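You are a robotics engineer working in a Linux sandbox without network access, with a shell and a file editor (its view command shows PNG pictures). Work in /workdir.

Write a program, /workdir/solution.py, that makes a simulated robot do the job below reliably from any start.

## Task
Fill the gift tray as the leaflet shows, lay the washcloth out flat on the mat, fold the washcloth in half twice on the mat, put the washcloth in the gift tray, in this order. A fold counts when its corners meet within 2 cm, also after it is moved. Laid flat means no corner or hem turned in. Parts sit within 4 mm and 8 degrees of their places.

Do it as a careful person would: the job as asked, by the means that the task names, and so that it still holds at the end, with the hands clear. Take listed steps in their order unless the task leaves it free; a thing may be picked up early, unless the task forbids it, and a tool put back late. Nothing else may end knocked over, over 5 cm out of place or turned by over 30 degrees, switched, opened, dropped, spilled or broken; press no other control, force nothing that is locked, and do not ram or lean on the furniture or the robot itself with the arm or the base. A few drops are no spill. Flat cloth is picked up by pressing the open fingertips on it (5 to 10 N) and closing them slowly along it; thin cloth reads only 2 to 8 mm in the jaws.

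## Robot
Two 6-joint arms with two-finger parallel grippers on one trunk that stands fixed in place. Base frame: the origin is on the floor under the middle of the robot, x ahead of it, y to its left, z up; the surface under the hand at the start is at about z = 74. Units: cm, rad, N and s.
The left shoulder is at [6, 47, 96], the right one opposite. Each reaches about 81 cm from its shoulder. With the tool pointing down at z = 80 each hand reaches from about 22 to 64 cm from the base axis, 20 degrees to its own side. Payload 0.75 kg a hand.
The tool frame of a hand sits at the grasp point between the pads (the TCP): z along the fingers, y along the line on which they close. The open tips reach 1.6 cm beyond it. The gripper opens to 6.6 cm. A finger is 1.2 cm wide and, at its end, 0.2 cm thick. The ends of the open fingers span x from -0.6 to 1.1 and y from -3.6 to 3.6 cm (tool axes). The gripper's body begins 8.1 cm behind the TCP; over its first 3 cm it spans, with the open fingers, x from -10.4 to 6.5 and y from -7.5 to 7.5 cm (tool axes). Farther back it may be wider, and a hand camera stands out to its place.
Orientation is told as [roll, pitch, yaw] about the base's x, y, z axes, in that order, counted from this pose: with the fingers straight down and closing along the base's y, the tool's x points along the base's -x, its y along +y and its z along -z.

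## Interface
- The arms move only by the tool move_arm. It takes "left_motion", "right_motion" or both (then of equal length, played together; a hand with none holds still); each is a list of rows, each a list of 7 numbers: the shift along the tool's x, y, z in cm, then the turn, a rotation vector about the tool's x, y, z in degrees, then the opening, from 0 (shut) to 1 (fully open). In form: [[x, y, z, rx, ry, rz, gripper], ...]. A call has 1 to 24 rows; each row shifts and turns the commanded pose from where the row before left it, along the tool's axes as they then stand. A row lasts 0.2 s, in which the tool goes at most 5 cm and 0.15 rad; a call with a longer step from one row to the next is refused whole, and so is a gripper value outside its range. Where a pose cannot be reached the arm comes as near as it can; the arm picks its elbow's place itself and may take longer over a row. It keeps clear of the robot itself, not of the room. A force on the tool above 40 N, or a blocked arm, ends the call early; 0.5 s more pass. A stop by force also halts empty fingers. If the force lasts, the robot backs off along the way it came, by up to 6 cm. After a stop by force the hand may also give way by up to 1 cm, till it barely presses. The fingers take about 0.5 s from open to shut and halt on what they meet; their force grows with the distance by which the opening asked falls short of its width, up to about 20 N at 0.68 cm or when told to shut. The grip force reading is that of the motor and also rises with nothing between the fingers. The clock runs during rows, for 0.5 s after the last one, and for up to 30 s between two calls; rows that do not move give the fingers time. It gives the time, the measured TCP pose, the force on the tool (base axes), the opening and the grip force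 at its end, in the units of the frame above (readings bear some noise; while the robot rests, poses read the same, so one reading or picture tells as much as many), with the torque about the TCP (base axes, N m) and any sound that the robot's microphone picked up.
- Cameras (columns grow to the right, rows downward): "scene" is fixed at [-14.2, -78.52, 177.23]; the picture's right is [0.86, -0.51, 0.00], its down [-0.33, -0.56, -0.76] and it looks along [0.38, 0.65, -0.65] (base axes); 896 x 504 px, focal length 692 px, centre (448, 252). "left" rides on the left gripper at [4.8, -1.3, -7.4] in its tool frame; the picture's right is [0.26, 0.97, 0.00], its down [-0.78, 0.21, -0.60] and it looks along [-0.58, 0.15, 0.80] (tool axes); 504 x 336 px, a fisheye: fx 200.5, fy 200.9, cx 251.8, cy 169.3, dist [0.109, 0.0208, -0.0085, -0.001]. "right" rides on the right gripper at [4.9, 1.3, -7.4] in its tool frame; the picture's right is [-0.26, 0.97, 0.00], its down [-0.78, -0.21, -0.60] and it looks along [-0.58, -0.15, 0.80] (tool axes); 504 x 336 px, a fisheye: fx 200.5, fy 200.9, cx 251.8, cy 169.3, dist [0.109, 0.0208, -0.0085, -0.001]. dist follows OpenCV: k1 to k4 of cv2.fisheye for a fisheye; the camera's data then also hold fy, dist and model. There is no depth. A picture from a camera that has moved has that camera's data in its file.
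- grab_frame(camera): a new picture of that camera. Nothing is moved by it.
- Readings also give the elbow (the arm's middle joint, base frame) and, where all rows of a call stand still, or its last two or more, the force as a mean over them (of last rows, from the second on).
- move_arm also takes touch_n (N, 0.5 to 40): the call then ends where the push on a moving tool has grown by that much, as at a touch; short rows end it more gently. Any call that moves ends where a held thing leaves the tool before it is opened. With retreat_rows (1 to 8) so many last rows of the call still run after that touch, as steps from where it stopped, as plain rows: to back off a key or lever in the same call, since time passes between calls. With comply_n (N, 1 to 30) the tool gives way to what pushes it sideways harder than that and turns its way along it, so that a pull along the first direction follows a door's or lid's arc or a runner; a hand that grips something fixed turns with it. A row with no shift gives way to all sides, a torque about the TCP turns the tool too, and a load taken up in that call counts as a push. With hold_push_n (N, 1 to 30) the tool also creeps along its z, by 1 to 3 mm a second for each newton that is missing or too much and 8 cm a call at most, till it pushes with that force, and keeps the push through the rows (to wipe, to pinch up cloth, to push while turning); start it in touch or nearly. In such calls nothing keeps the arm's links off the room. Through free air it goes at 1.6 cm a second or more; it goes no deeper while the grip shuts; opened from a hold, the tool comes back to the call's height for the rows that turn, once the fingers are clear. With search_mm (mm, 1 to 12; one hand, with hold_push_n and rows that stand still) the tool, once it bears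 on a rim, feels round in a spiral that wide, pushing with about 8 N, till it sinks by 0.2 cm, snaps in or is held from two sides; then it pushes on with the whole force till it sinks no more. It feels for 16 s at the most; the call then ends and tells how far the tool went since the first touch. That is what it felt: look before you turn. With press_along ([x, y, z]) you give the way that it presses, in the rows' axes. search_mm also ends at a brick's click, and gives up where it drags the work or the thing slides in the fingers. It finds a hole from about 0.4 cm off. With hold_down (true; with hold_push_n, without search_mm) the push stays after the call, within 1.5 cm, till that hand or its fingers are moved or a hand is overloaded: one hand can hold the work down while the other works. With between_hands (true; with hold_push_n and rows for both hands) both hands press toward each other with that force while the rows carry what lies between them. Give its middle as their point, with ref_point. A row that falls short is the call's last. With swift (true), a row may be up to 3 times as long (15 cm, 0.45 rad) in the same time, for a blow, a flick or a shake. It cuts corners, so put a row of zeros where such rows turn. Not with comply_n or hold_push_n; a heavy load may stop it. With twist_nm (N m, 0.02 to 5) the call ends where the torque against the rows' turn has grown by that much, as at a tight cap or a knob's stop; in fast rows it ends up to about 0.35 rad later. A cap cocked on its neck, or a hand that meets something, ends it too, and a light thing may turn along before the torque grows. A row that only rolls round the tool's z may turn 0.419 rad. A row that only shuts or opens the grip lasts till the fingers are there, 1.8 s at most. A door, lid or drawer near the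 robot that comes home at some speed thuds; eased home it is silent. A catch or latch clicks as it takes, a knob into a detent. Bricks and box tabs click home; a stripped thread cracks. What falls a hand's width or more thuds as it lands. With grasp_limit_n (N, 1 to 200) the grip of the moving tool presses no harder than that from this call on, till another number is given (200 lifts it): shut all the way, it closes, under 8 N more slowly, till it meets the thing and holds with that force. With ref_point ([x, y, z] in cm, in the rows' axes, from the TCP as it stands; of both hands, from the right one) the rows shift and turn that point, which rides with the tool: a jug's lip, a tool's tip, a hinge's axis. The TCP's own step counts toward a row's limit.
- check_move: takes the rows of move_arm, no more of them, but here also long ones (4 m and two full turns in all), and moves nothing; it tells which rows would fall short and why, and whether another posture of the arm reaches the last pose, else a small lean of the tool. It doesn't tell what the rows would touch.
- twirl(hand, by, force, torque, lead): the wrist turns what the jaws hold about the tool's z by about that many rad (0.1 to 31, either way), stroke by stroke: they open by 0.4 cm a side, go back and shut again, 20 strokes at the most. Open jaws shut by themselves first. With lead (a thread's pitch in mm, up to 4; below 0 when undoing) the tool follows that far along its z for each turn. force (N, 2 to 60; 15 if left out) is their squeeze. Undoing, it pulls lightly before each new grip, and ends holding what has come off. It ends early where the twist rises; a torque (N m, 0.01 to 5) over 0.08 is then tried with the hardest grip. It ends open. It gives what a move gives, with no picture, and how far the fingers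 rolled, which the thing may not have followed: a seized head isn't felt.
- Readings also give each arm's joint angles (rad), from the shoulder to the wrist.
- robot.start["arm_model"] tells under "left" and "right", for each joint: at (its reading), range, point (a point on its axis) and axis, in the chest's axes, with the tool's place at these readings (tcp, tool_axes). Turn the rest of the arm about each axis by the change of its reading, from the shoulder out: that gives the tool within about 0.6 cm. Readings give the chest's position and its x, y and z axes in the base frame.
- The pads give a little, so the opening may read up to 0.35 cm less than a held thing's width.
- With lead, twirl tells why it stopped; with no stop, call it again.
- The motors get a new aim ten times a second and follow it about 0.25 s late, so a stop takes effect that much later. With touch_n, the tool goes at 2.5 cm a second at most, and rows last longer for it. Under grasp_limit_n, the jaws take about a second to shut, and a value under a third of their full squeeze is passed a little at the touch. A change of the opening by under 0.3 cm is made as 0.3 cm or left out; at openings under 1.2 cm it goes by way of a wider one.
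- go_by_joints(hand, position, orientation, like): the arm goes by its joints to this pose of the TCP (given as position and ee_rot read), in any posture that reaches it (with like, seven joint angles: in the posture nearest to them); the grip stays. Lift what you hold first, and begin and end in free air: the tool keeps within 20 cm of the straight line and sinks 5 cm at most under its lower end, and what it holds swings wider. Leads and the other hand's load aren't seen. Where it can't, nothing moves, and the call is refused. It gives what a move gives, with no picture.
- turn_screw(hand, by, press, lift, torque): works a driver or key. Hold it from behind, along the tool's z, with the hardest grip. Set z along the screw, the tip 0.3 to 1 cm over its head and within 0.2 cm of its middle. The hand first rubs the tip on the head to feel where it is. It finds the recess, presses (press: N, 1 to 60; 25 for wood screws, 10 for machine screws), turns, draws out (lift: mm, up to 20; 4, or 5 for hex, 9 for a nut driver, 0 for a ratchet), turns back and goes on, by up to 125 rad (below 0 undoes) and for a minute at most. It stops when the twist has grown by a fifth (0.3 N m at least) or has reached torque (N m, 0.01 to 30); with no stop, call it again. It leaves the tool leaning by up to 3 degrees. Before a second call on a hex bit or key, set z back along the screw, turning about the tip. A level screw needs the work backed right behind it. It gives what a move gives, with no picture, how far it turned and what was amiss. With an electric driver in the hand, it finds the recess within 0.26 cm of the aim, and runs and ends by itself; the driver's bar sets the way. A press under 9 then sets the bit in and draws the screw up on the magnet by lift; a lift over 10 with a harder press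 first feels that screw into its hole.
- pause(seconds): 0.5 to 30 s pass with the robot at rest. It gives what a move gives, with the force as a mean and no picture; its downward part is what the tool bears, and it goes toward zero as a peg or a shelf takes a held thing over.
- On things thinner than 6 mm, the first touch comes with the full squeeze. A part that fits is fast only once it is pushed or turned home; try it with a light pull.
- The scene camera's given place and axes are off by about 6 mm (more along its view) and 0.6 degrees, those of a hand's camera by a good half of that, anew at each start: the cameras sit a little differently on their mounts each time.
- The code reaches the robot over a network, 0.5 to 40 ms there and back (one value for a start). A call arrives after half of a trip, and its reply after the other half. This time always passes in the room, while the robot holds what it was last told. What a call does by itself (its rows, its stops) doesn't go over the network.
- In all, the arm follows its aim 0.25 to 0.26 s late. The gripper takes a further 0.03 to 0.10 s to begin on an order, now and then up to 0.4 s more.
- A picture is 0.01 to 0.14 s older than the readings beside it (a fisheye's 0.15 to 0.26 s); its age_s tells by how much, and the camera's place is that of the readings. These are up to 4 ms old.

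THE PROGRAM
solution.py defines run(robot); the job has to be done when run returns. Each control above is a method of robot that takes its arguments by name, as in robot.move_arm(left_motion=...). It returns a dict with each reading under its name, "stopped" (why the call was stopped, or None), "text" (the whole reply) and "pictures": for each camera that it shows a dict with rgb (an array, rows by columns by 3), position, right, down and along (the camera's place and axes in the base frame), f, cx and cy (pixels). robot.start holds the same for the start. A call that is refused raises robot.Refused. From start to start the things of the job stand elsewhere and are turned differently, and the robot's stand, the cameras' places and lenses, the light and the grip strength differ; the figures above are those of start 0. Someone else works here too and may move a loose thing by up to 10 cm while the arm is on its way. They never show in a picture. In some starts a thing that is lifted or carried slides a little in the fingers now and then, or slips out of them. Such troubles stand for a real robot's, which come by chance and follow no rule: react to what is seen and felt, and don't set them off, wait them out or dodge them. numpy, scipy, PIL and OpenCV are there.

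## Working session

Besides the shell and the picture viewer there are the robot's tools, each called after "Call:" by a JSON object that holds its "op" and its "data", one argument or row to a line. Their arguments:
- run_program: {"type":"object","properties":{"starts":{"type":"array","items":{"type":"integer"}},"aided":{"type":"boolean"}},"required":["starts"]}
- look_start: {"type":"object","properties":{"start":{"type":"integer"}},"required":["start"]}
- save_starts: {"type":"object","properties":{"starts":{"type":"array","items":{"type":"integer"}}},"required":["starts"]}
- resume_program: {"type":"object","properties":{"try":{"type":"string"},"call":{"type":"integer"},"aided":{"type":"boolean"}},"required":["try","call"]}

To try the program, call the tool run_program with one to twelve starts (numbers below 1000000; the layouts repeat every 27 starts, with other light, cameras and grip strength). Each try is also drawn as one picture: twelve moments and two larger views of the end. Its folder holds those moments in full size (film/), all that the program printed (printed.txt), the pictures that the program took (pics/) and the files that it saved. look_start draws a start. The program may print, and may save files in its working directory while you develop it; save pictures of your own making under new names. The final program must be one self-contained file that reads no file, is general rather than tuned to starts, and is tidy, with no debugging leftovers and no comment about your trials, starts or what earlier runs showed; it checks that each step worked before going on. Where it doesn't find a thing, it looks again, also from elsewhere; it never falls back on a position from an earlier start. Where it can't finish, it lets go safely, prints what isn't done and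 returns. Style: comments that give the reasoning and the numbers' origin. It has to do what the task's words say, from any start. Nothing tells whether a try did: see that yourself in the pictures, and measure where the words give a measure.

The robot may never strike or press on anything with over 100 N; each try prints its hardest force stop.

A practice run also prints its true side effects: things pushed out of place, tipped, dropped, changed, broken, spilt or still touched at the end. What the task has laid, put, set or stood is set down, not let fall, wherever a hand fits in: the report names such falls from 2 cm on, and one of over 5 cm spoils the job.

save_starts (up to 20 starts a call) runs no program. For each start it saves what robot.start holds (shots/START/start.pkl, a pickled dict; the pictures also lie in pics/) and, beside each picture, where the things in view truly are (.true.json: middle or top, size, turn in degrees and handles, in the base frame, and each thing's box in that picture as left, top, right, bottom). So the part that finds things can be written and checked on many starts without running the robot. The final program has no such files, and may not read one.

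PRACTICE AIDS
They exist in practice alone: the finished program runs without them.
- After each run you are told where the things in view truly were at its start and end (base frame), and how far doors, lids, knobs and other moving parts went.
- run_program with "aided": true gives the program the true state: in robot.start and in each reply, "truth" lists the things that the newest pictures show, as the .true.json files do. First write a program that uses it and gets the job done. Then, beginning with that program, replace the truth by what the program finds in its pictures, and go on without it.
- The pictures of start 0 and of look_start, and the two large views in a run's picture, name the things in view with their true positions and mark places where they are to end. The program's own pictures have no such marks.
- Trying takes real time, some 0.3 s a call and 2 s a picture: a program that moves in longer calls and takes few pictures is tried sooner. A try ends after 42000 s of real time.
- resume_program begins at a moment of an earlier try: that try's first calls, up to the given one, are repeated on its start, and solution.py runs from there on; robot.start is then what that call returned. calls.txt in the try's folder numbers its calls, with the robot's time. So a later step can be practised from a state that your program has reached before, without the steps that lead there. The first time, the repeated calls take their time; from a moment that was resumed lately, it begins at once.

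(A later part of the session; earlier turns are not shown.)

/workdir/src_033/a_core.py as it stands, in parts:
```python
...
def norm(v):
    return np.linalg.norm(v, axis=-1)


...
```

```bash
cd /workdir; python3 - <<'E'
import numpy as np, itertools
C={513:[[27.6,-18.9,75.4],[27.5,-19.8,75.1],[28.4,-19.6,74.8],[28.0,-20.2,76.8]],
515:[[49.8,-50.6,74.8],[49.8,-50.9,75.3],[50.2,-51.5,75.7],[49.9,-49.9,77.7]],
516:[[38.7,-30.0,75.3],[39.2,-29.5,76.1],[37.8,-30.4,77.9],[38.9,-30.5,74.8]],
519:[[54.2,-47.5,74.8],[54.3,-46.0,77.2],[54.9,-47.5,76.3],[54.2,-47.9,75.3]],
521:[[44.4,-63.3,75.4],[45.1,-63.3,76.4],[45.9,-62.3,77.2],[45.2,-63.0,74.9]],
523:[[47.6,-55.9,74.8],[47.0,-55.2,76.9],[48.0,-56.7,75.7],[46.9,-56.7,75.2]],
527:[[47.6,-50.5,74.8],[47.1,-51.2,75.0],[47.1,-51.2,75.8],[47.2,-49.1,77.6]],
532:[[45.7,-47.5,75.6],[44.3,-48.0,77.3],[44.7,-48.2,74.8],[45.4,-48.6,75.2]],
534:[[51.4,-58.3,75.3],[51.5,-58.7,75.9],[51.0,-57.2,77.5],[51.6,-57.9,74.8]]}
for s,c in C.items():
    c=np.array(c); print(s, round(max(np.linalg.norm((a-b)[:2]) for a,b in itertools.combinations(c,2)),2), round(max(np.linalg.norm((a-b)) for a,b in itertools.combinations(c,2)),2))
E
ls runs | tail -10
```

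```text
513 1.36 2.13
515 1.63 2.98
516 1.66 3.29
519 1.9 2.83
521 1.8 2.55
523 1.8 2.29
527 2.1 3.34
532 1.49 2.54
534 1.58 2.85
032_start511
033_start513
033_start515
033_start516
033_start519
033_start521
033_start523
033_start527
033_start532
033_start534
```

```bash
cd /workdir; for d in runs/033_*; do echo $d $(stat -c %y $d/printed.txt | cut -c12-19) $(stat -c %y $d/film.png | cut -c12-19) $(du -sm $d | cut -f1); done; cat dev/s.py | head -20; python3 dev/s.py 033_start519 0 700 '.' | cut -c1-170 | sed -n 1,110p
```

```text
runs/033_start513 05:40:21 00:00:00 42
runs/033_start515 05:33:17 00:00:00 42
runs/033_start516 05:20:09 00:00:00 35
runs/033_start519 05:14:33 00:00:00 36
runs/033_start521 05:05:34 00:00:00 38
runs/033_start523 05:17:00 00:00:00 38
runs/033_start527 05:21:06 00:00:00 38
runs/033_start532 05:23:14 00:00:00 41
runs/033_start534 05:35:50 00:00:00 43
exec(open('/workdir/dev/rd.py').read())
run=sys.argv[1]; lo=int(sys.argv[2]) if len(sys.argv)>2 else 0; hi=int(sys.argv[3]) if len(sys.argv)>3 else 99999; g=sys.argv[4] if len(sys.argv)>4 else ''
import re
for n,k,r in rd(run):
    if n=='note' and k['tag']=='say' and lo<=k['n']<=hi and re.search(g,k['text']):
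        t=re.sub(r'\s+',' ',k['text']).replace('[ ','[')
        if 'Traceback' in t: t=t[-250:]
        if 'vs truth' in t: print('  |T',t[9:],end='')
        else: print(f"\n[{k['n']} t{k['time']:.0f}]",t[:330],end='')
print()

[36 t34] DONE take_stock
[36 t34] tray shift [8. -8. 0.]
[39 t48] refit tray [0.04 0.02 0. 0. -0. -0.07] 0.82 106
[43 t54] take tray [-0.09 -0.1 0.07] [0.5 0. 0.8]
[44 t55] width 0.56
[56 t73] refit insert [-0.05 0.03 -0.01 -0.12 -0.21 -0.01] 0.89 333
[58 t75] take insert [0.03 0.02 0.1 ] [-0.3 -0.5 1.1]
[59 t76] width 5.74
[63 t81] refit insert held [-0.01 0.1 0.03 -0.03 0.07 0.1 ] 0.85 294
[64 t82] set down insert [0.07 -0.04 -0.08 0. 0. 0. ] [-0.2 1. 9.9]
[77 t101] refit insert [-0.01 0.04 0.07 -0.11 -0.22 0.03] 0.94 341
[79 t104] take insert [-0.11 0.04 0.1 ] [-0.8 -0.4 -0.1]
[80 t105] width 5.74
[84 t111] refit insert held [-0.07 0.06 -0.03 -0.46 0.64 0.16] 0.88 292
[84 t111] refit tray [-0.01 0. 0.01 -0. -0. -0.08] 0.82 120
[86 t113] way [-1. 1. 0.]
[87 t114] sweep [0.28 -0.28 -0.01] [0.34 -0.31 0.04 -4.62 -3.07 0.01] [-0.7 -0.9 3.3]
[88 t116] sweep [0.28 0.5 -0.21] [0.42 0.05 -0.13 -4.64 -3.23 -0.12] [0. -2.7 2.9]
[89 t117] sweep [0.28 0.9 -0.38] [0.39 0.45 -0.28 -4.55 -3.15 -0.51] [2. -2.8 3. ]
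[90 t118] sweep [0.28 1.1 -0.54] [0.38 0.54 -0.42 -4.56 -3.14 -0.63] [0.5 -3.5 4.5]
[91 t120] sweep [-0.5 0.64 -0.67] [-0.28 0.74 -0.68 -0.04 -3.01 0.13] [3.1 2.7 -2.2]
[92 t121] sweep [-0.75 0.89 -1.07] [-0.32 0.9 -0.8 -0.08 -3.92 0.11] [3.3 1. -1.6]
[93 t122] sweep [-0.32 0.9 -1.1 ] [-0.59 1.01 -1.25 0.15 0.47 -0.11] [-2.9 -1.3 0. ]
[94 t124] sweep [-0.59 1.01 -2.3 ] [-0.23 1. -1.9 -0.18 -0.61 -0.14] [-1. -1.2 13.9]
[101 t131] seated insert [-0.04 -0.05 0.07 -0.34 0.04 -0.27] 0.91
[101 t131] refit insert [-0.04 -0.03 0.08 -0.18 0.05 -0.28] 0.93 333
[104 t135] refit card rest [-0.08 -0.02 0.07 -0.39 -0.02 0.33] 0.92 122
[106 t139] take card [-0.05 -0.03 -0.06] [-0.4 -0.2 1. ]
[107 t140] width 5.96
[119 t158] refit card rest [0.07 0.04 -0.13 0.08 0.02 -0.91] 0.82 104
[121 t163] take card rest [0.05 0.01 0. ] [0.4 -0.9 0.7]
[122 t164] width 3.1
[126 t169] refit card rest held [-0.07 0.1 0.06 -0.02 0.73 0.03] 0.76 64
[127 t170] set down card rest [0.07 0.02 -0.08 0. 0. 0. ] [-0.8 0.6 11.9]
[133 t181] refit card rest [0.01 0.02 -0.02 -0.08 0.06 0.16] 0.76 94
[136 t185] take card [-0.08 0.06 0.05] [0.3 1.6 0.3]
[137 t186] width 0.2
[141 t192] refit card held [-0.12 0.08 -0.37 0.52 0.77 0.12] 0.79 73
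[141 t192] refit insert [-0.01 -0.01 -0.06 -0.07 -0.23 -0.04] 0.85 224
[143 t195] tap [-0.01 -0.01 -0.34 -0.05 0.02 0.15] [0. 0.6 0.7]
[147 t199] way [-1. -1. 0.]
[148 t200] sweep [0.28 0.28 -0.01] [0.4 0.31 0.25 12.11 -6.3 -0.11] [0. -0.5 6.6]
[149 t202] sweep [0.28 -0.5 -0. ] [0.23 -0.12 0.05 12.04 -5.98 0.37] [-1.7 2.5 0.8]
[150 t203] sweep [0.28 -0.9 -0.2 ] [0.19 -0.28 -0.14 12.23 -5.74 0.52] [-2.7 2.9 2.2]
[151 t204] sweep [0.28 -1.1 -0.54] [0.22 -0.3 -0.3 12.47 -5.73 0.76] [-4.4 3.1 7.2]
[152 t207] sweep [-0.5 -0.4 -0.55] [-0.24 -0.44 -0.44 0.3 -6.65 -0.16] [4.1 0.3 -2.6]
[153 t208] sweep [-0.75 -0.65 -0.86] [-0.23 -0.48 -0.56 0.21 -7.05 -0.4 ] [2.4 2.4 4. ]
[154 t209] sweep [-1. -0.9 -1.16] [-0.56 -0.67 -0.98 0.15 -6.83 0.49] [2.6 3.9 1.4]
[155 t211] sweep [-0.56 -0.67 -1.28] [-0.84 -0.65 -1.4 0.2 0.3 0. ] [-3.3 -0.5 0.8]
[156 t212] sweep [-0.84 -0.65 -2. ] [-0.76 -0.67 -1.7 0.01 -0.09 0.05] [-2.5 -1.3 12. ]
[163 t219] refit insert [-0.22 0.09 0.23 0.08 0.58 0.9 ] 0.79 209
[163 t219] seated card [0.1 -0.03 -0.16 0.25 0.37 -0.37] 0.59
[163 t219] refit insert [-0.01 0.02 0.05 0.15 0.76 -0.03] 0.83 200
[166 t224] refit soap [0.48 -0.22 -0.35 -0.18 0. 1.51] 0.85 91
[170 t228] take soap [-0.05 0.06 0.03] [0.7 -0.2 0. ]
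[171 t230] width 5.9
[175 t235] refit soap held [0.06 0.04 0.11 -0.02 -0.34 -0.23] 0.81 83
[175 t235] refit insert [0.22 -0.07 -0.26 -0.15 -0.21 0.48] 0.84 253
[178 t238] way [-1. 1. 0.]
[179 t240] sweep [0.28 -0.28 -0.07] [0.24 -0.26 -0. -6.84 -6.89 -0.21] [-0.4 0.9 5.1]
[180 t241] sweep [0.28 0.5 -0.25] [0.34 0.06 -0.26 -7.09 -7.11 -0.19] [2.3 -2.2 1.6]
[181 t242] sweep [0.28 0.9 -0.51] [0.34 0.57 -0.46 -7.11 -7.1 -0.19] [0.8 -2.5 4.1]
[182 t243] sweep [0.28 1.1 -0.48] [0.33 0.57 -0.45 -7.41 -7.08 -0.28] [2. -4.1 5.4]
[183 t245] sweep [-0.5 0.67 -0.7 ] [-0.25 0.66 -0.58 -0.07 -7.33 0.15] [3.6 1.4 -2.1]
[184 t246] sweep [-0.75 0.92 -0.92] [-0.26 0.7 -0.61 -0.23 -7.83 -0.3 ] [4.7 0.3 -1. ]
[185 t248] sweep [-1. 1.17 -1.22] [-0.54 0.93 -0.97 -0.25 -7.71 -0.37] [3.4 -1.8 3.2]
[186 t250] sweep [-0.54 0.93 -1.27] [-0.97 1.13 -1.47 -0.06 0.43 0.56] [-4. -1.1 0.5]
[187 t251] sweep [-0.97 1.13 -2. ] [-0.88 1.1 -1.83 -0.25 0.04 0.15] [-1.9 -0.7 11.6]
[194 t258] refit insert [-0.13 0.19 0.03 -0.23 -0.26 0.88] 0.82 238
[194 t258] seated soap [-0.12 0.12 -0.24 2.39 0.15 -0.65] 0.62
[194 t258] refit insert [-0. -0.01 0. -0.38 -0.26 0. ] 0.8 238
[197 t263] refit candle [-0.09 -0.14 -0.06 0.32 0.12 -0.03] 0.86 77
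[199 t266] take candle [-0.04 -0.12 0.02] [0.7 -0.1 0.8]
[200 t267] width 4.09
[204 t273] refit candle held [0.01 0.07 0.08 0.49 0.1 -0.03] 0.65 47
[204 t273] refit insert [-0.15 -0.09 -0. -0.04 -0.09 -0.03] 0.69 127
[207 t278] way [1. -0.01 0. ]
[208 t280] sweep [-0.28 0. -0.3 ] [-0.18 0.03 -0.37 0.18 9.57 0.28] [1. 0.3 0.3]
[209 t281] sweep [0.5 -0.01 -0.62] [-0.03 -0.05 -0.77 0.26 10.66 -0.39] [-4.8 -2.5 1.7]
[210 t282] sweep [0.9 -0.01 -0.7 ] [0.36 -0.05 -0.84 -0. 10.89 0.03] [-4.8 -2.6 1.4]
[211 t283] sweep [1.15 -0.02 -0.92] [0.7 0.05 -1.03 0.2 10.65 0.29] [-3.6 -2. 1. ]
[212 t285] sweep [0.7 0.05 -1.33] [1. 0.05 -1.22 -0.07 -0.4 -0.26] [2.4 2. -1.4]
[213 t286] sweep [1. 0.05 -2. ] [1.07 0.06 -1.81 -0.02 -0.35 0.3 ] [-3.3 -1.6 8.6]
[220 t293] refit insert [-0.14 -0.19 0.03 0.1 -0.56 -1.66] 0.81 234
[220 t293] seated candle [0.08 -0.03 -0.16 -0.81 0.37 0.93] 0.83
[220 t293] refit insert [-0.01 -0. 0. 0.09 -0.55 -0. ] 0.89 216
[223 t295] refit bottle [0.19 -0.01 0.13 0.27 -0.14 0.27] 0.84 122
[227 t300] take bottle [-0.01 -0.21 0.07] [-0.4 -0.4 0.2]
[228 t301] width 2.99
[232 t307] refit bottle held [0.09 0.06 -0.2 0.38 0.9 -0.02] 0.56 56
[232 t307] refit insert [0.14 0.05 -0.06 -0.21 0.06 0.26] 0.8 133
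[234 t310] way [1. 0.01 0. ]
[235 t311] sweep [-0.28 -0. -0.3 ] [-0.09 -0.14 -0.21 -0.3 12.84 0.14] [0.6 1.1 0.6]
[236 t313] sweep [0.5 0. -0.46] [0.24 -0.05 -0.55 -0.22 13.64 0.15] [-3.4 -1.4 1.2]
[237 t314] sweep [0.75 0.01 -0.91] [0.49 -0.01 -0.94 -0.22 13.64 0.15] [-5.8 -2.8 1.3]
[238 t315] sweep [0.49 -0.01 -1.24] [0.86 0.05 -1.09 0.03 -0.56 -0.08] [4.7 2.3 -1.4]
[239 t317] sweep [0.86 0.05 -2. ] [1. 0.09 -1.75 0.14 -0.39 -0.2 ] [-4.2 -2.5 6.3]
[246 t324] refit insert [-0.13 -0. 0.03 -0.03 0.09 -1.46] 0.76 112
[246 t324] seated bottle [0.02 0.08 -0.13 -0.02 -0.4 0.95] 0.7
[246 t324] refit insert [-0. -0. 0.01 -0.02 0.09 0.01] 0.8 107
[249 t326] refit lip balm [0.09 -0.05 -0.04 0.22 0.05 -0.06] 0.78 96
[252 t330] take lip balm [-0.09 0.03 -0.07] [0.4 0.8 0.7]
[253 t332] width 1.51
[257 t336] refit lip balm held [0.03 0.09 0.1 0.32 -0.78 -0.06] 0.73 48
[257 t336] refit insert [0.08 0.27 0.37 -0.18 -0.38 -0.03] 0.8 92
[259 t339] way [1. 0.04 0. ]
[260 t340] sweep [-0.28 -0.01 -0.3 ] [-0.22 -0.09 -0.22 -0.78 17.7 0.15] [1. 1. 0.9]
[261 t342] sweep [0.5 0.02 -0.47] [0.15 -0.14 -0.53 -0.94 19.03 -0.25] [-6.3 -4. 1.7]
[262 t343] sweep [0.9 0.03 -0.7 ] [0.65 -0.13 -0.68 -0.72 18.39 -0.03] [-6.6 -3.9 2.8]
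```

```bash
cd /workdir; cat src/f_tray.py
```

```text
# ---------------------------------------------------------------------------
# Filling the tray
# ---------------------------------------------------------------------------

GIFTS = (SOAP, CANDLE, BOTTLE, BALM)
CLOTH_PLACE = np.array([0.0, -3.3, TRAY_FLOOR])   # the middle of the tray's free part


class Packer(Bench):
    """Steps 1 to 5 of the leaflet."""

    def __init__(self, robot):
        super().__init__(robot)
        self.rest_home = None   # where the card rest is to go back to, once it has been moved

    def take_stock(self):
        """Calibrates the arms, and finds all the rigid things and the room that the cloth takes."""
        self.mat, views = calibrate(self)
        views = self.survey() + views
        low, high = self.area()
        tray, rest, card = (self.things[shape] for shape in (TRAY, REST, CARD))
        for shape in (TRAY, INSERT) + GIFTS:
            if not self.spot(self.things[shape], views, (low, high)):
                # From afar a bright picture may wash a gift out against the tray's floor.
                self.find(self.things[shape], apply(tray.pose, rectangle(0, 0, 10, 14, 0)) if shape in GIFTS else ())
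        # The tray looks the same from both ends, but the gifts leave the insert's bay free.
        if np.mean([apply(inv(tray.pose), self.things[shape].middle)[1] for shape in GIFTS]) > 0:
            places = {shape: self.things[shape].pose for shape in GIFTS}
            tray.settle(tray.pose @ upright(0, 0, 0, 180), None)
            for shape, place in places.items():
                self.things[shape].settle(place, self.things[shape].carrier)
        for shape in GIFTS:
            self.face(self.things[shape], yaw_of(tray.pose))
        # The rest is of the tray's wood, so it is sought beside the tray.
        if not self.spot(rest, views, ((low[0], tray.points[:, 1].max() + 2), high)):
            self.find(rest)
        # The card stands 0.8 cm above the rest's foot, with its print (its -y) to the front.
        self.face(rest, -90)
        card.settle(rest.pose @ pose((0, 0, 0.8)), rest)
        self.cloth_points = cloth_hull(views, (low, high))

    @staticmethod
    def face(thing, yaw):
        """Of the turns of a standing thing that look alike, takes the nearest to a yaw."""
        if thing.pose[2, 2] > 0.9:
            change = yaw - yaw_of(thing.pose)
            turn = change - (wrap(change, thing.shape.period) if thing.shape.period else 0)
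            thing.settle(thing.pose @ upright(0, 0, 0, turn), thing.carrier)

    def tray_shift(self):
        """The least shift that takes the tray off the mat, leaves a hand room between the mat
        and the gifts, and brings all that is to be done in the tray within easy reach, but
        takes it no nearer to the leaflet behind the mat."""
        tray, arm = self.things[TRAY].pose, self.right
        outline = apply(tray, TRAY.edges(None)[::3, :3])
        work = apply(tray, [(-8.3, 10.2, 0), (8.3, 10.2, 0), (-5, -8, 0), (5, -8, 0)])

        def depth_behind_mat(points):
            return points[np.abs(points[:, 1] - self.mat[1, 3]) < 36, 0].max(initial=0)

        def off_mat(points):
            return np.abs(apply(inv(self.mat), points)[:, :2]).max(1).min() - MAT_HALF

        def cost(shift):
            reach = norm((work + shift - arm.shoulder)[:, :2])
            faults = [2.5 - off_mat(outline + shift), 9 - off_mat(work[:2] + shift),
                      28 - reach.min(), reach.max() - 55, 27 - (work + shift)[:, 0].min(),
                      depth_behind_mat(outline + shift) - max(56, depth_behind_mat(outline)),
                      *np.minimum(self.area()[0], outline.min(0)[:2]) - (outline + shift).min(0)[:2]]
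            return norm(shift) + 10 * np.maximum(faults, 0).sum()

        return min(level_grid((-14, -28), (12, 8), 1.0, 0.0).reshape(-1, 3), key=cost)

    def clear_mat(self):
        """Draws the tray aside by its wall, if it is in the way or out of reach."""
        tray, arm = self.things[TRAY], self.right
        shift = self.tray_shift()
        say("tray shift", shift)
        if norm(shift) < 1.5:
            return
        shift = shift + unit(shift)   # the arm trails, and the tray may turn a little
        points, way = self.obstacles(tray), tray.pose[:3, :3].T @ unit(shift)
        choices = []
        for *point, dx, dy, _ in polyline(rectangle(0, 0, 20.6, 27.0, TRAY_RIM - 1.2), 0.5):
            beside_stop = abs(point[1] - 6.9) < 2
            if beside_stop or min(10.3 - abs(point[0]), 13.5 - abs(point[1]), key=lambda gap: gap < 0.1) < 2:
                continue
            for flip in (90, 270):
                grip = Grip(np.array(point), bearing((dx, dy)) + flip, 0.6, 2.6)
                M = tray.pose @ grip.tool
                # Drawn along a line through its middle, the tray does not turn.
                cost = abs(np.cross(point, way)[2]) + 3 * (point @ way < 0) + abs(wrap(yaw_of(M) - 180)) / 200
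                choices.append((cost, len(choices), grip, M))
        for _, _, grip, M in sorted(choices):
            if arm.can(M, backed(M, 4), shifted(M, shift)) and not self.clashes(M, hand_solids(grip.opening, 0.3), points):
                break
        else:
            raise Trouble("the tray cannot be drawn off the mat")
        self.drag(arm, tray, grip, shift)
        if norm(self.tray_shift()) > 2.5:
            raise Lost("the tray is not yet clear of the mat")

    def drag(self, arm, thing, grip, shift, limit=200):
        """Draws a thing, with what it stands in, over the table."""
        target = self.close_on(arm, thing, grip, limit)
        self.move(arm, shifted(target, shift), speed=6, free=False)
        base = thing.carrier or thing
        base.settle(shifted(base.pose, (arm.tool - target)[:3, 3] * (1, 1, 0)), None)
        self.let_go(arm, thing, thing.carrier)
        self.find(base)

    def shoving(self, thing, place, way, gap):
        """The pose in which both fingertips are about to push a block across its length:
        in the insert's widest pocket, or else behind it. They lean so that the hand stays on
        the side away from the robot's plate."""
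        wall = (*POCKETS[SOAP], 0) if thing.shape is INSERT else (0, 0, 0)
        wall = apply(place, wall) + way * (1.15 if thing.shape is INSERT else -thing.shape.size[1] / 2)
        outward = way * np.sign(way[0])
        point = wall - way * (0.65 + gap) + UP * (thing.shape.size[2] - 0.9)
        return self.left.hand(point, bearing(outward), 20, bearing(-outward), TIPS)

    def shove(self, thing, goal):
        arm = self.left
        way = thing.pose[:3, 1] * np.sign(thing.pose[:3, 1] @ (goal - thing.pose)[:3, 3])
        self.travel(arm, raised(self.shoving(thing, thing.pose, way, 0.5), 4), 3.6)
        if not self.refit(thing, self.look(arm)):
            raise Lost(f"the {thing.name} is no longer where it was")
        way = thing.pose[:3, 1] * np.sign(thing.pose[:3, 1] @ way)
        start, end = self.shoving(thing, thing.pose, way, 0.5), shifted(thing.pose, (goal - thing.pose)[:3, 3] @ way * way)
        self.move(arm, raised(start, 1.6), speed=8)
        self.creep(arm, raised(start, 1.4), TIPS, 0.15, 2)
        # Fingers that land on the block's top draw it along by friction.
        self.move(arm, start, speed=2, free=False, touch_n=9)
        self.move(arm, raised(self.shoving(thing, end, way, -0.4), min(0.5, arm.tool[2, 3] - start[2, 3])), speed=5, free=False)
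        self.move(arm, shifted(arm.tool, -0.4 * way), shifted(arm.tool, 5 * UP - 0.4 * way), speed=10)
        thing.settle(end, None)
        self.find(thing)

    def free_at(self, thing, place, margin):
        """Whether a thing would stand there wholly on the table, with so much room round it."""
        points = np.vstack([self.obstacles(thing, *self.riders(thing)), self.cloth_points])
        own = apply(place, thing.shape.points[::7])
        return own[:, 0].min() > self.area()[0][0] and cdist(own[:, :2], points[:, :2]).min() > margin

    def meeting_place(self, arm, thing, stance, next_grip):
        """A free place between the arms where one of them can set a thing down in a
        stance, so that both this grip and the next are easy; None if there is none."""
        def stretch(spot):
            return max(norm(spot - side.shoulder[:2]) for side in self.arms) + 8 / (spot[0] - 26)

        found = []
        for x, y in sorted(itertools.product(range(30, 47, 4), range(-16, 9, 4)), key=stretch):
            for turn in (0, 30, -30, 60, -60, 90, -90, 120, -120, 150, -150, 180):
                place = upright(x, y, self.floor((x, y, 0)), yaw_of(thing.pose) + turn) @ stance
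                first = self.free_at(thing, place, 3.5) and self.best_grip(arm, thing, thing.pose, place)
                second = first and next_grip(place)
                if second:
                    found.append((first.cost + second.cost + abs(turn) / 300, len(found), place))
                    if found[-1][0] < 0.8:
                        return place
            if len(found) > 5:
                break
        return min(found)[2] if found else None

    def carry(self, arm, thing, goal):
        if thing.carrier is not arm:
            self.take(arm, thing, goal)
        self.set_down(arm, thing, goal)

    def within_reach(self, thing, place, outward):
        """Moves a place away from the robot till the left hand could grip a thing
        there from above, and a little more, since a pushed thing falls short."""
        grip = Grip(UP * GRIPS[thing.shape][0][0], 90, 0, 0).tool
        for step in np.arange(0, 12, 0.5):
            M = shifted(place, outward * (step - 0.8))
            if any(self.left.can(M @ upright(0, 0, 0, turn) @ grip) for turn in (0, 180)):
                break
        return shifted(place, outward * step)

    def draw_rest(self, place):
        """Moves the rest by its card, where there is no room for the fingers beside it. The grip
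        is gentle and low, or the rest would tip, and by the faces as soon as they are in reach."""
        arm, card, shift = self.left, self.things[CARD], (place - self.things[REST].pose)[:3, 3]
        options = [Grip(UP * 2.7, closing + flip, width, opening, tilt) for _, closing, width, opening in GRIPS[CARD]
                   for tilt in (0, 15, -15, 25, -25) for flip in (0, 180)]
        for grip in options:
            M = card.pose @ grip.tool
            if arm.can(shifted(M, -0.7 * unit(shift)), backed(M, 7), shifted(M, shift)):
                return self.drag(arm, card, grip, shift, 8)
        raise Trouble("the card rest cannot be reached")

    def off_cloth(self, place, distance):
        """A place of the rest or, if the heap of cloth leans on it there, one so much
        farther from the heap, unless that lies too near the plate for a hand."""
        def gap(M):
            return cdist(apply(M, REST.points)[:, :2], self.cloth_points[:, :2]).min(initial=99)

        others = [place @ pose((0, side * distance, 0)) for side in (1, -1) if gap(place) < 1]
        return max([place] + [M for M in others if M[0, 3] > 29], key=gap)

    def off_plate(self, thing):
        """Gets the insert or the rest out from beside the plate, where no hand can close on it."""
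        arm, outward = self.left, thing.pose[:3, 1] * np.sign(thing.pose[0, 1])
        place = self.within_reach(thing, shifted(thing.pose, outward * 1.5), outward)
        if thing.shape is REST:
            return self.draw_rest(place)
        grip = self.best_grip(arm, thing, place)
        in_the_way = self.clashes(self.shoving(thing, place, outward, 0), hand_solids(3.6, 1.5), self.obstacles(thing))
        if in_the_way or not (self.free_at(thing, place, 1.5) and grip and grip.cost < 2.5):
            self.persist(self.things[REST], lambda: self.bring(CARD))
        if not self.best_grip(arm, thing, thing.pose):
            self.shove(thing, place)

    def stand_up(self, thing):
        """Stands a fallen gift up. The hand has to lean by 45 degrees before and after,
        so a gift that lies among other things is first laid down in the open."""
        def erect(place):
            middle = apply(place, thing.shape.middle)
            turn = rot(unit(np.cross(place[:3, 2], UP)) * np.arccos(place[2, 2]))
            return pose((*middle[:2], self.floor(middle)), turn @ place[:3, :3])

        def next_grip(place):
            return self.best_grip(self.right, thing, place, erect(place))

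        if thing.carrier is not None or not next_grip(thing.pose):
            stance = max(thing.shape.stances, key=lambda M: abs(M[2, :3] @ thing.pose[2, :3]))
            if stance[2, :3] @ thing.pose[2, :3] < 0:   # it lies on the opposite side
                stance = stance @ upright(0, 0, 0, 180)
            arms = [arm for arm in (self.right, self.left) if self.best_grip(arm, thing, thing.pose)]
            place = self.meeting_place(arms[0], thing, stance, next_grip) if arms else None
            if place is None:
                raise Lost(f"the fallen {thing.name} cannot be gripped")
            self.carry(arms[0], thing, place)
            self.find(thing)
        self.carry(self.right, thing, erect(thing.pose))
        self.find(thing)

    def bring(self, shape):
        """Passes a part on till the right hand can take it straight to its seat.
        The card cannot stand alone, so it comes in its rest."""
        thing, goal = self.things[shape], self.things[TRAY].pose @ BAY
        goal = goal if shape is INSERT else goal @ SEATS[shape]
        load = thing.carrier if thing.carrier is self.things[REST] else thing
        if shape in GIFTS and lean_of(thing.pose) > 60 and thing.carrier not in self.arms:
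            self.stand_up(thing)

        def last_grip(place):
            return self.best_grip(self.right, thing, place @ inv(load.pose) @ thing.pose, goal)

        if not shape.period and thing.carrier not in self.arms:
            # A drum can be gripped from any side, and may have landed close beside another thing.
            sides = (thing.pose @ upright(0, 0, 0, turn) for turn in (0, 90, 45, -45, 20, -20, 70, -70))
            thing.settle(next(filter(last_grip, sides), thing.pose), thing.carrier)
        grip = thing.carrier is self.right or last_grip(load.pose)
        if grip is True or grip and grip.cost < 3.5:
            return
        if load.shape is REST and self.rest_home is None:
            self.rest_home = self.off_cloth(load.pose, 2.5)
        if load.shape is REST and load.carrier is None and load.missed:
            place, load.missed = self.off_cloth(load.pose, 3.5), False
            if norm((place - load.pose)[:3, 3]) > 1:
                self.draw_rest(place)
        for _ in range(3 if load.shape in (INSERT, REST) and load.carrier is None else 0):
            if load.pose[0, 3] < 33 and not any(self.best_grip(arm, load, load.pose) for arm in self.arms):
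                self.off_plate(load)
        for arm in [load.carrier] if load.carrier in self.arms else self.arms:
            place = self.best_grip(arm, load, load.pose) and self.meeting_place(arm, load, np.eye(4), last_grip)
            if place is not None:
                return self.carry(arm, load, place)
        raise Lost(f"the {thing.name} cannot be brought within reach")

    def seated(self, shape, views, slack=0.0):
        """Whether pictures show a part level, down in its seat and within 3 mm of its middle,
        with some slack for their error. The insert may have drawn the tray along; there is
        no other place within 1.2 cm where it could lie on the tray's floor."""
        thing, host = self.things[shape], self.things[TRAY if shape is INSERT else INSERT]
        seat = host.pose @ SEATS[shape]
        M, share, _ = max((fit_shape(shape, seat, views, self.known(thing), reach, (0.5, 0.5, 0.3, 0.03, 0.03, 0.1))
                           for reach in (5.0, 12.0)), key=lambda fit: fit[1])
        miss = to_six(inv(seat) @ M)
        say("seated", shape.name, miss * [1, 1, 1, 57, 57, 57], round(share, 2))
        return (share > LEAST_SHARE.get(shape, 0.4) and norm(miss[:2]) < (1.2 if shape is INSERT else 0.3) + slack
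                and abs(miss[2]) < 0.45 + slack and norm(miss[3:]) < np.radians(6))

    def spare_place(self, thing):
        """The roomiest spot in the tray for a held gift, since the tray may have shifted."""
        tray, points = self.things[TRAY].pose, self.obstacles(thing)
        spots = apply(tray, level_grid((-4, -7), (4, 0), 1.0, TRAY_FLOOR).reshape(-1, 3))
        room = cdist(spots[:, :2], points[points[:, 2] > tray[2, 3] + 1, :2]).min(1)
        return upright(*spots[room.argmax()], yaw_of(thing.pose))

    def pack(self, shape):
        """Takes a part with the right hand and puts it into its seat."""
        arm, thing, tray = self.right, self.things[shape], self.things[TRAY]
        host = tray if shape is INSERT else self.things[INSERT]
        for gift in (self.things[gift] for gift in GIFTS if shape is INSERT):
            # A gift that was knocked over may lie in the insert's bay.
            if lean_of(gift.pose) > 60 and gift.carrier is tray and apply(inv(tray.pose), gift.points)[:, 1].max() > 6.5:
                self.persist(gift, lambda: self.stand_up(gift))
        self.bring(shape)
        if thing.carrier is not arm:
            if shape is INSERT:
                self.find(tray)   # once it is held, the insert hides most of the tray
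            self.take(arm, thing, host.pose @ SEATS[shape])
        depth, tries = (TRAY_RIM - TRAY_FLOOR, 1) if shape is INSERT else (POCKET_DEPTH, 8 if shape is CARD else 4)
        if not self.fit_in(arm, thing, host, SEATS[shape], depth, tries):
            if shape is INSERT:
                self.set_down(arm, thing, thing.origin)
            elif shape is not CARD:   # the card cannot stand by itself
                self.set_down(arm, thing, self.spare_place(thing))
                self.find(tray)
            raise Lost(f"the {thing.name} would not go into the {host.name}")
        # From above, a leaning part looks much like an upright one, so it is seen from the side too.
        views = [self.look(arm)]
        for side in (-8, 8):
            aside = arm.leaning(shifted(arm.tool, side * host.pose[:3, 1] + 2 * UP))
            if len(views) < 2 and arm.can(aside):
                self.travel(arm, aside)
                views.append(self.look(arm))
        for again in (False, True):
            if again:
                views = self.views_of(arm, thing.middle, 22)
            if host is not tray and views:
                self.refit(host, views[0])
            thing.seated = bool(views) and self.seated(shape, views)
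            if thing.seated:
                self.refit(self.things[INSERT], views[0])
                return
        raise Lost(f"the {thing.name} is not in its seat")

    def return_rest(self):
        """Puts the rest back where it stood; the last bit toward the plate it is pushed."""
        rest, home = self.things[REST], self.rest_home
        if home is None:
            return
        place = self.within_reach(rest, home, home[:3, 1] * np.sign(home[0, 1]))
        if norm((rest.pose - home)[:2, 3]) > norm((place - home)[:2, 3]) + 1.5 or rest.carrier is self.left:
            self.carry(self.left, rest, place)
        if norm((rest.pose - home)[:2, 3]) > 2.5:
            self.shove(rest, home)

    def fill_tray(self):
        things = self.things
        self.persist(things[TRAY], self.clear_mat)
        for shape in (INSERT, CARD, SOAP):
            self.persist(things[shape], lambda: self.pack(shape))
        # The round gifts are one step of the leaflet, so one that is hemmed in may wait for the others.
        for last, shape in itertools.product((False, True), (CANDLE, BOTTLE, BALM)):
            try:
                if not things[shape].seated:
                    self.persist(things[shape], lambda: self.pack(shape), 8 if last else 4)
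            except Trouble:
                if last or any(map(self.busy, self.arms)):
                    raise
        self.persist(things[REST], self.return_rest)
```

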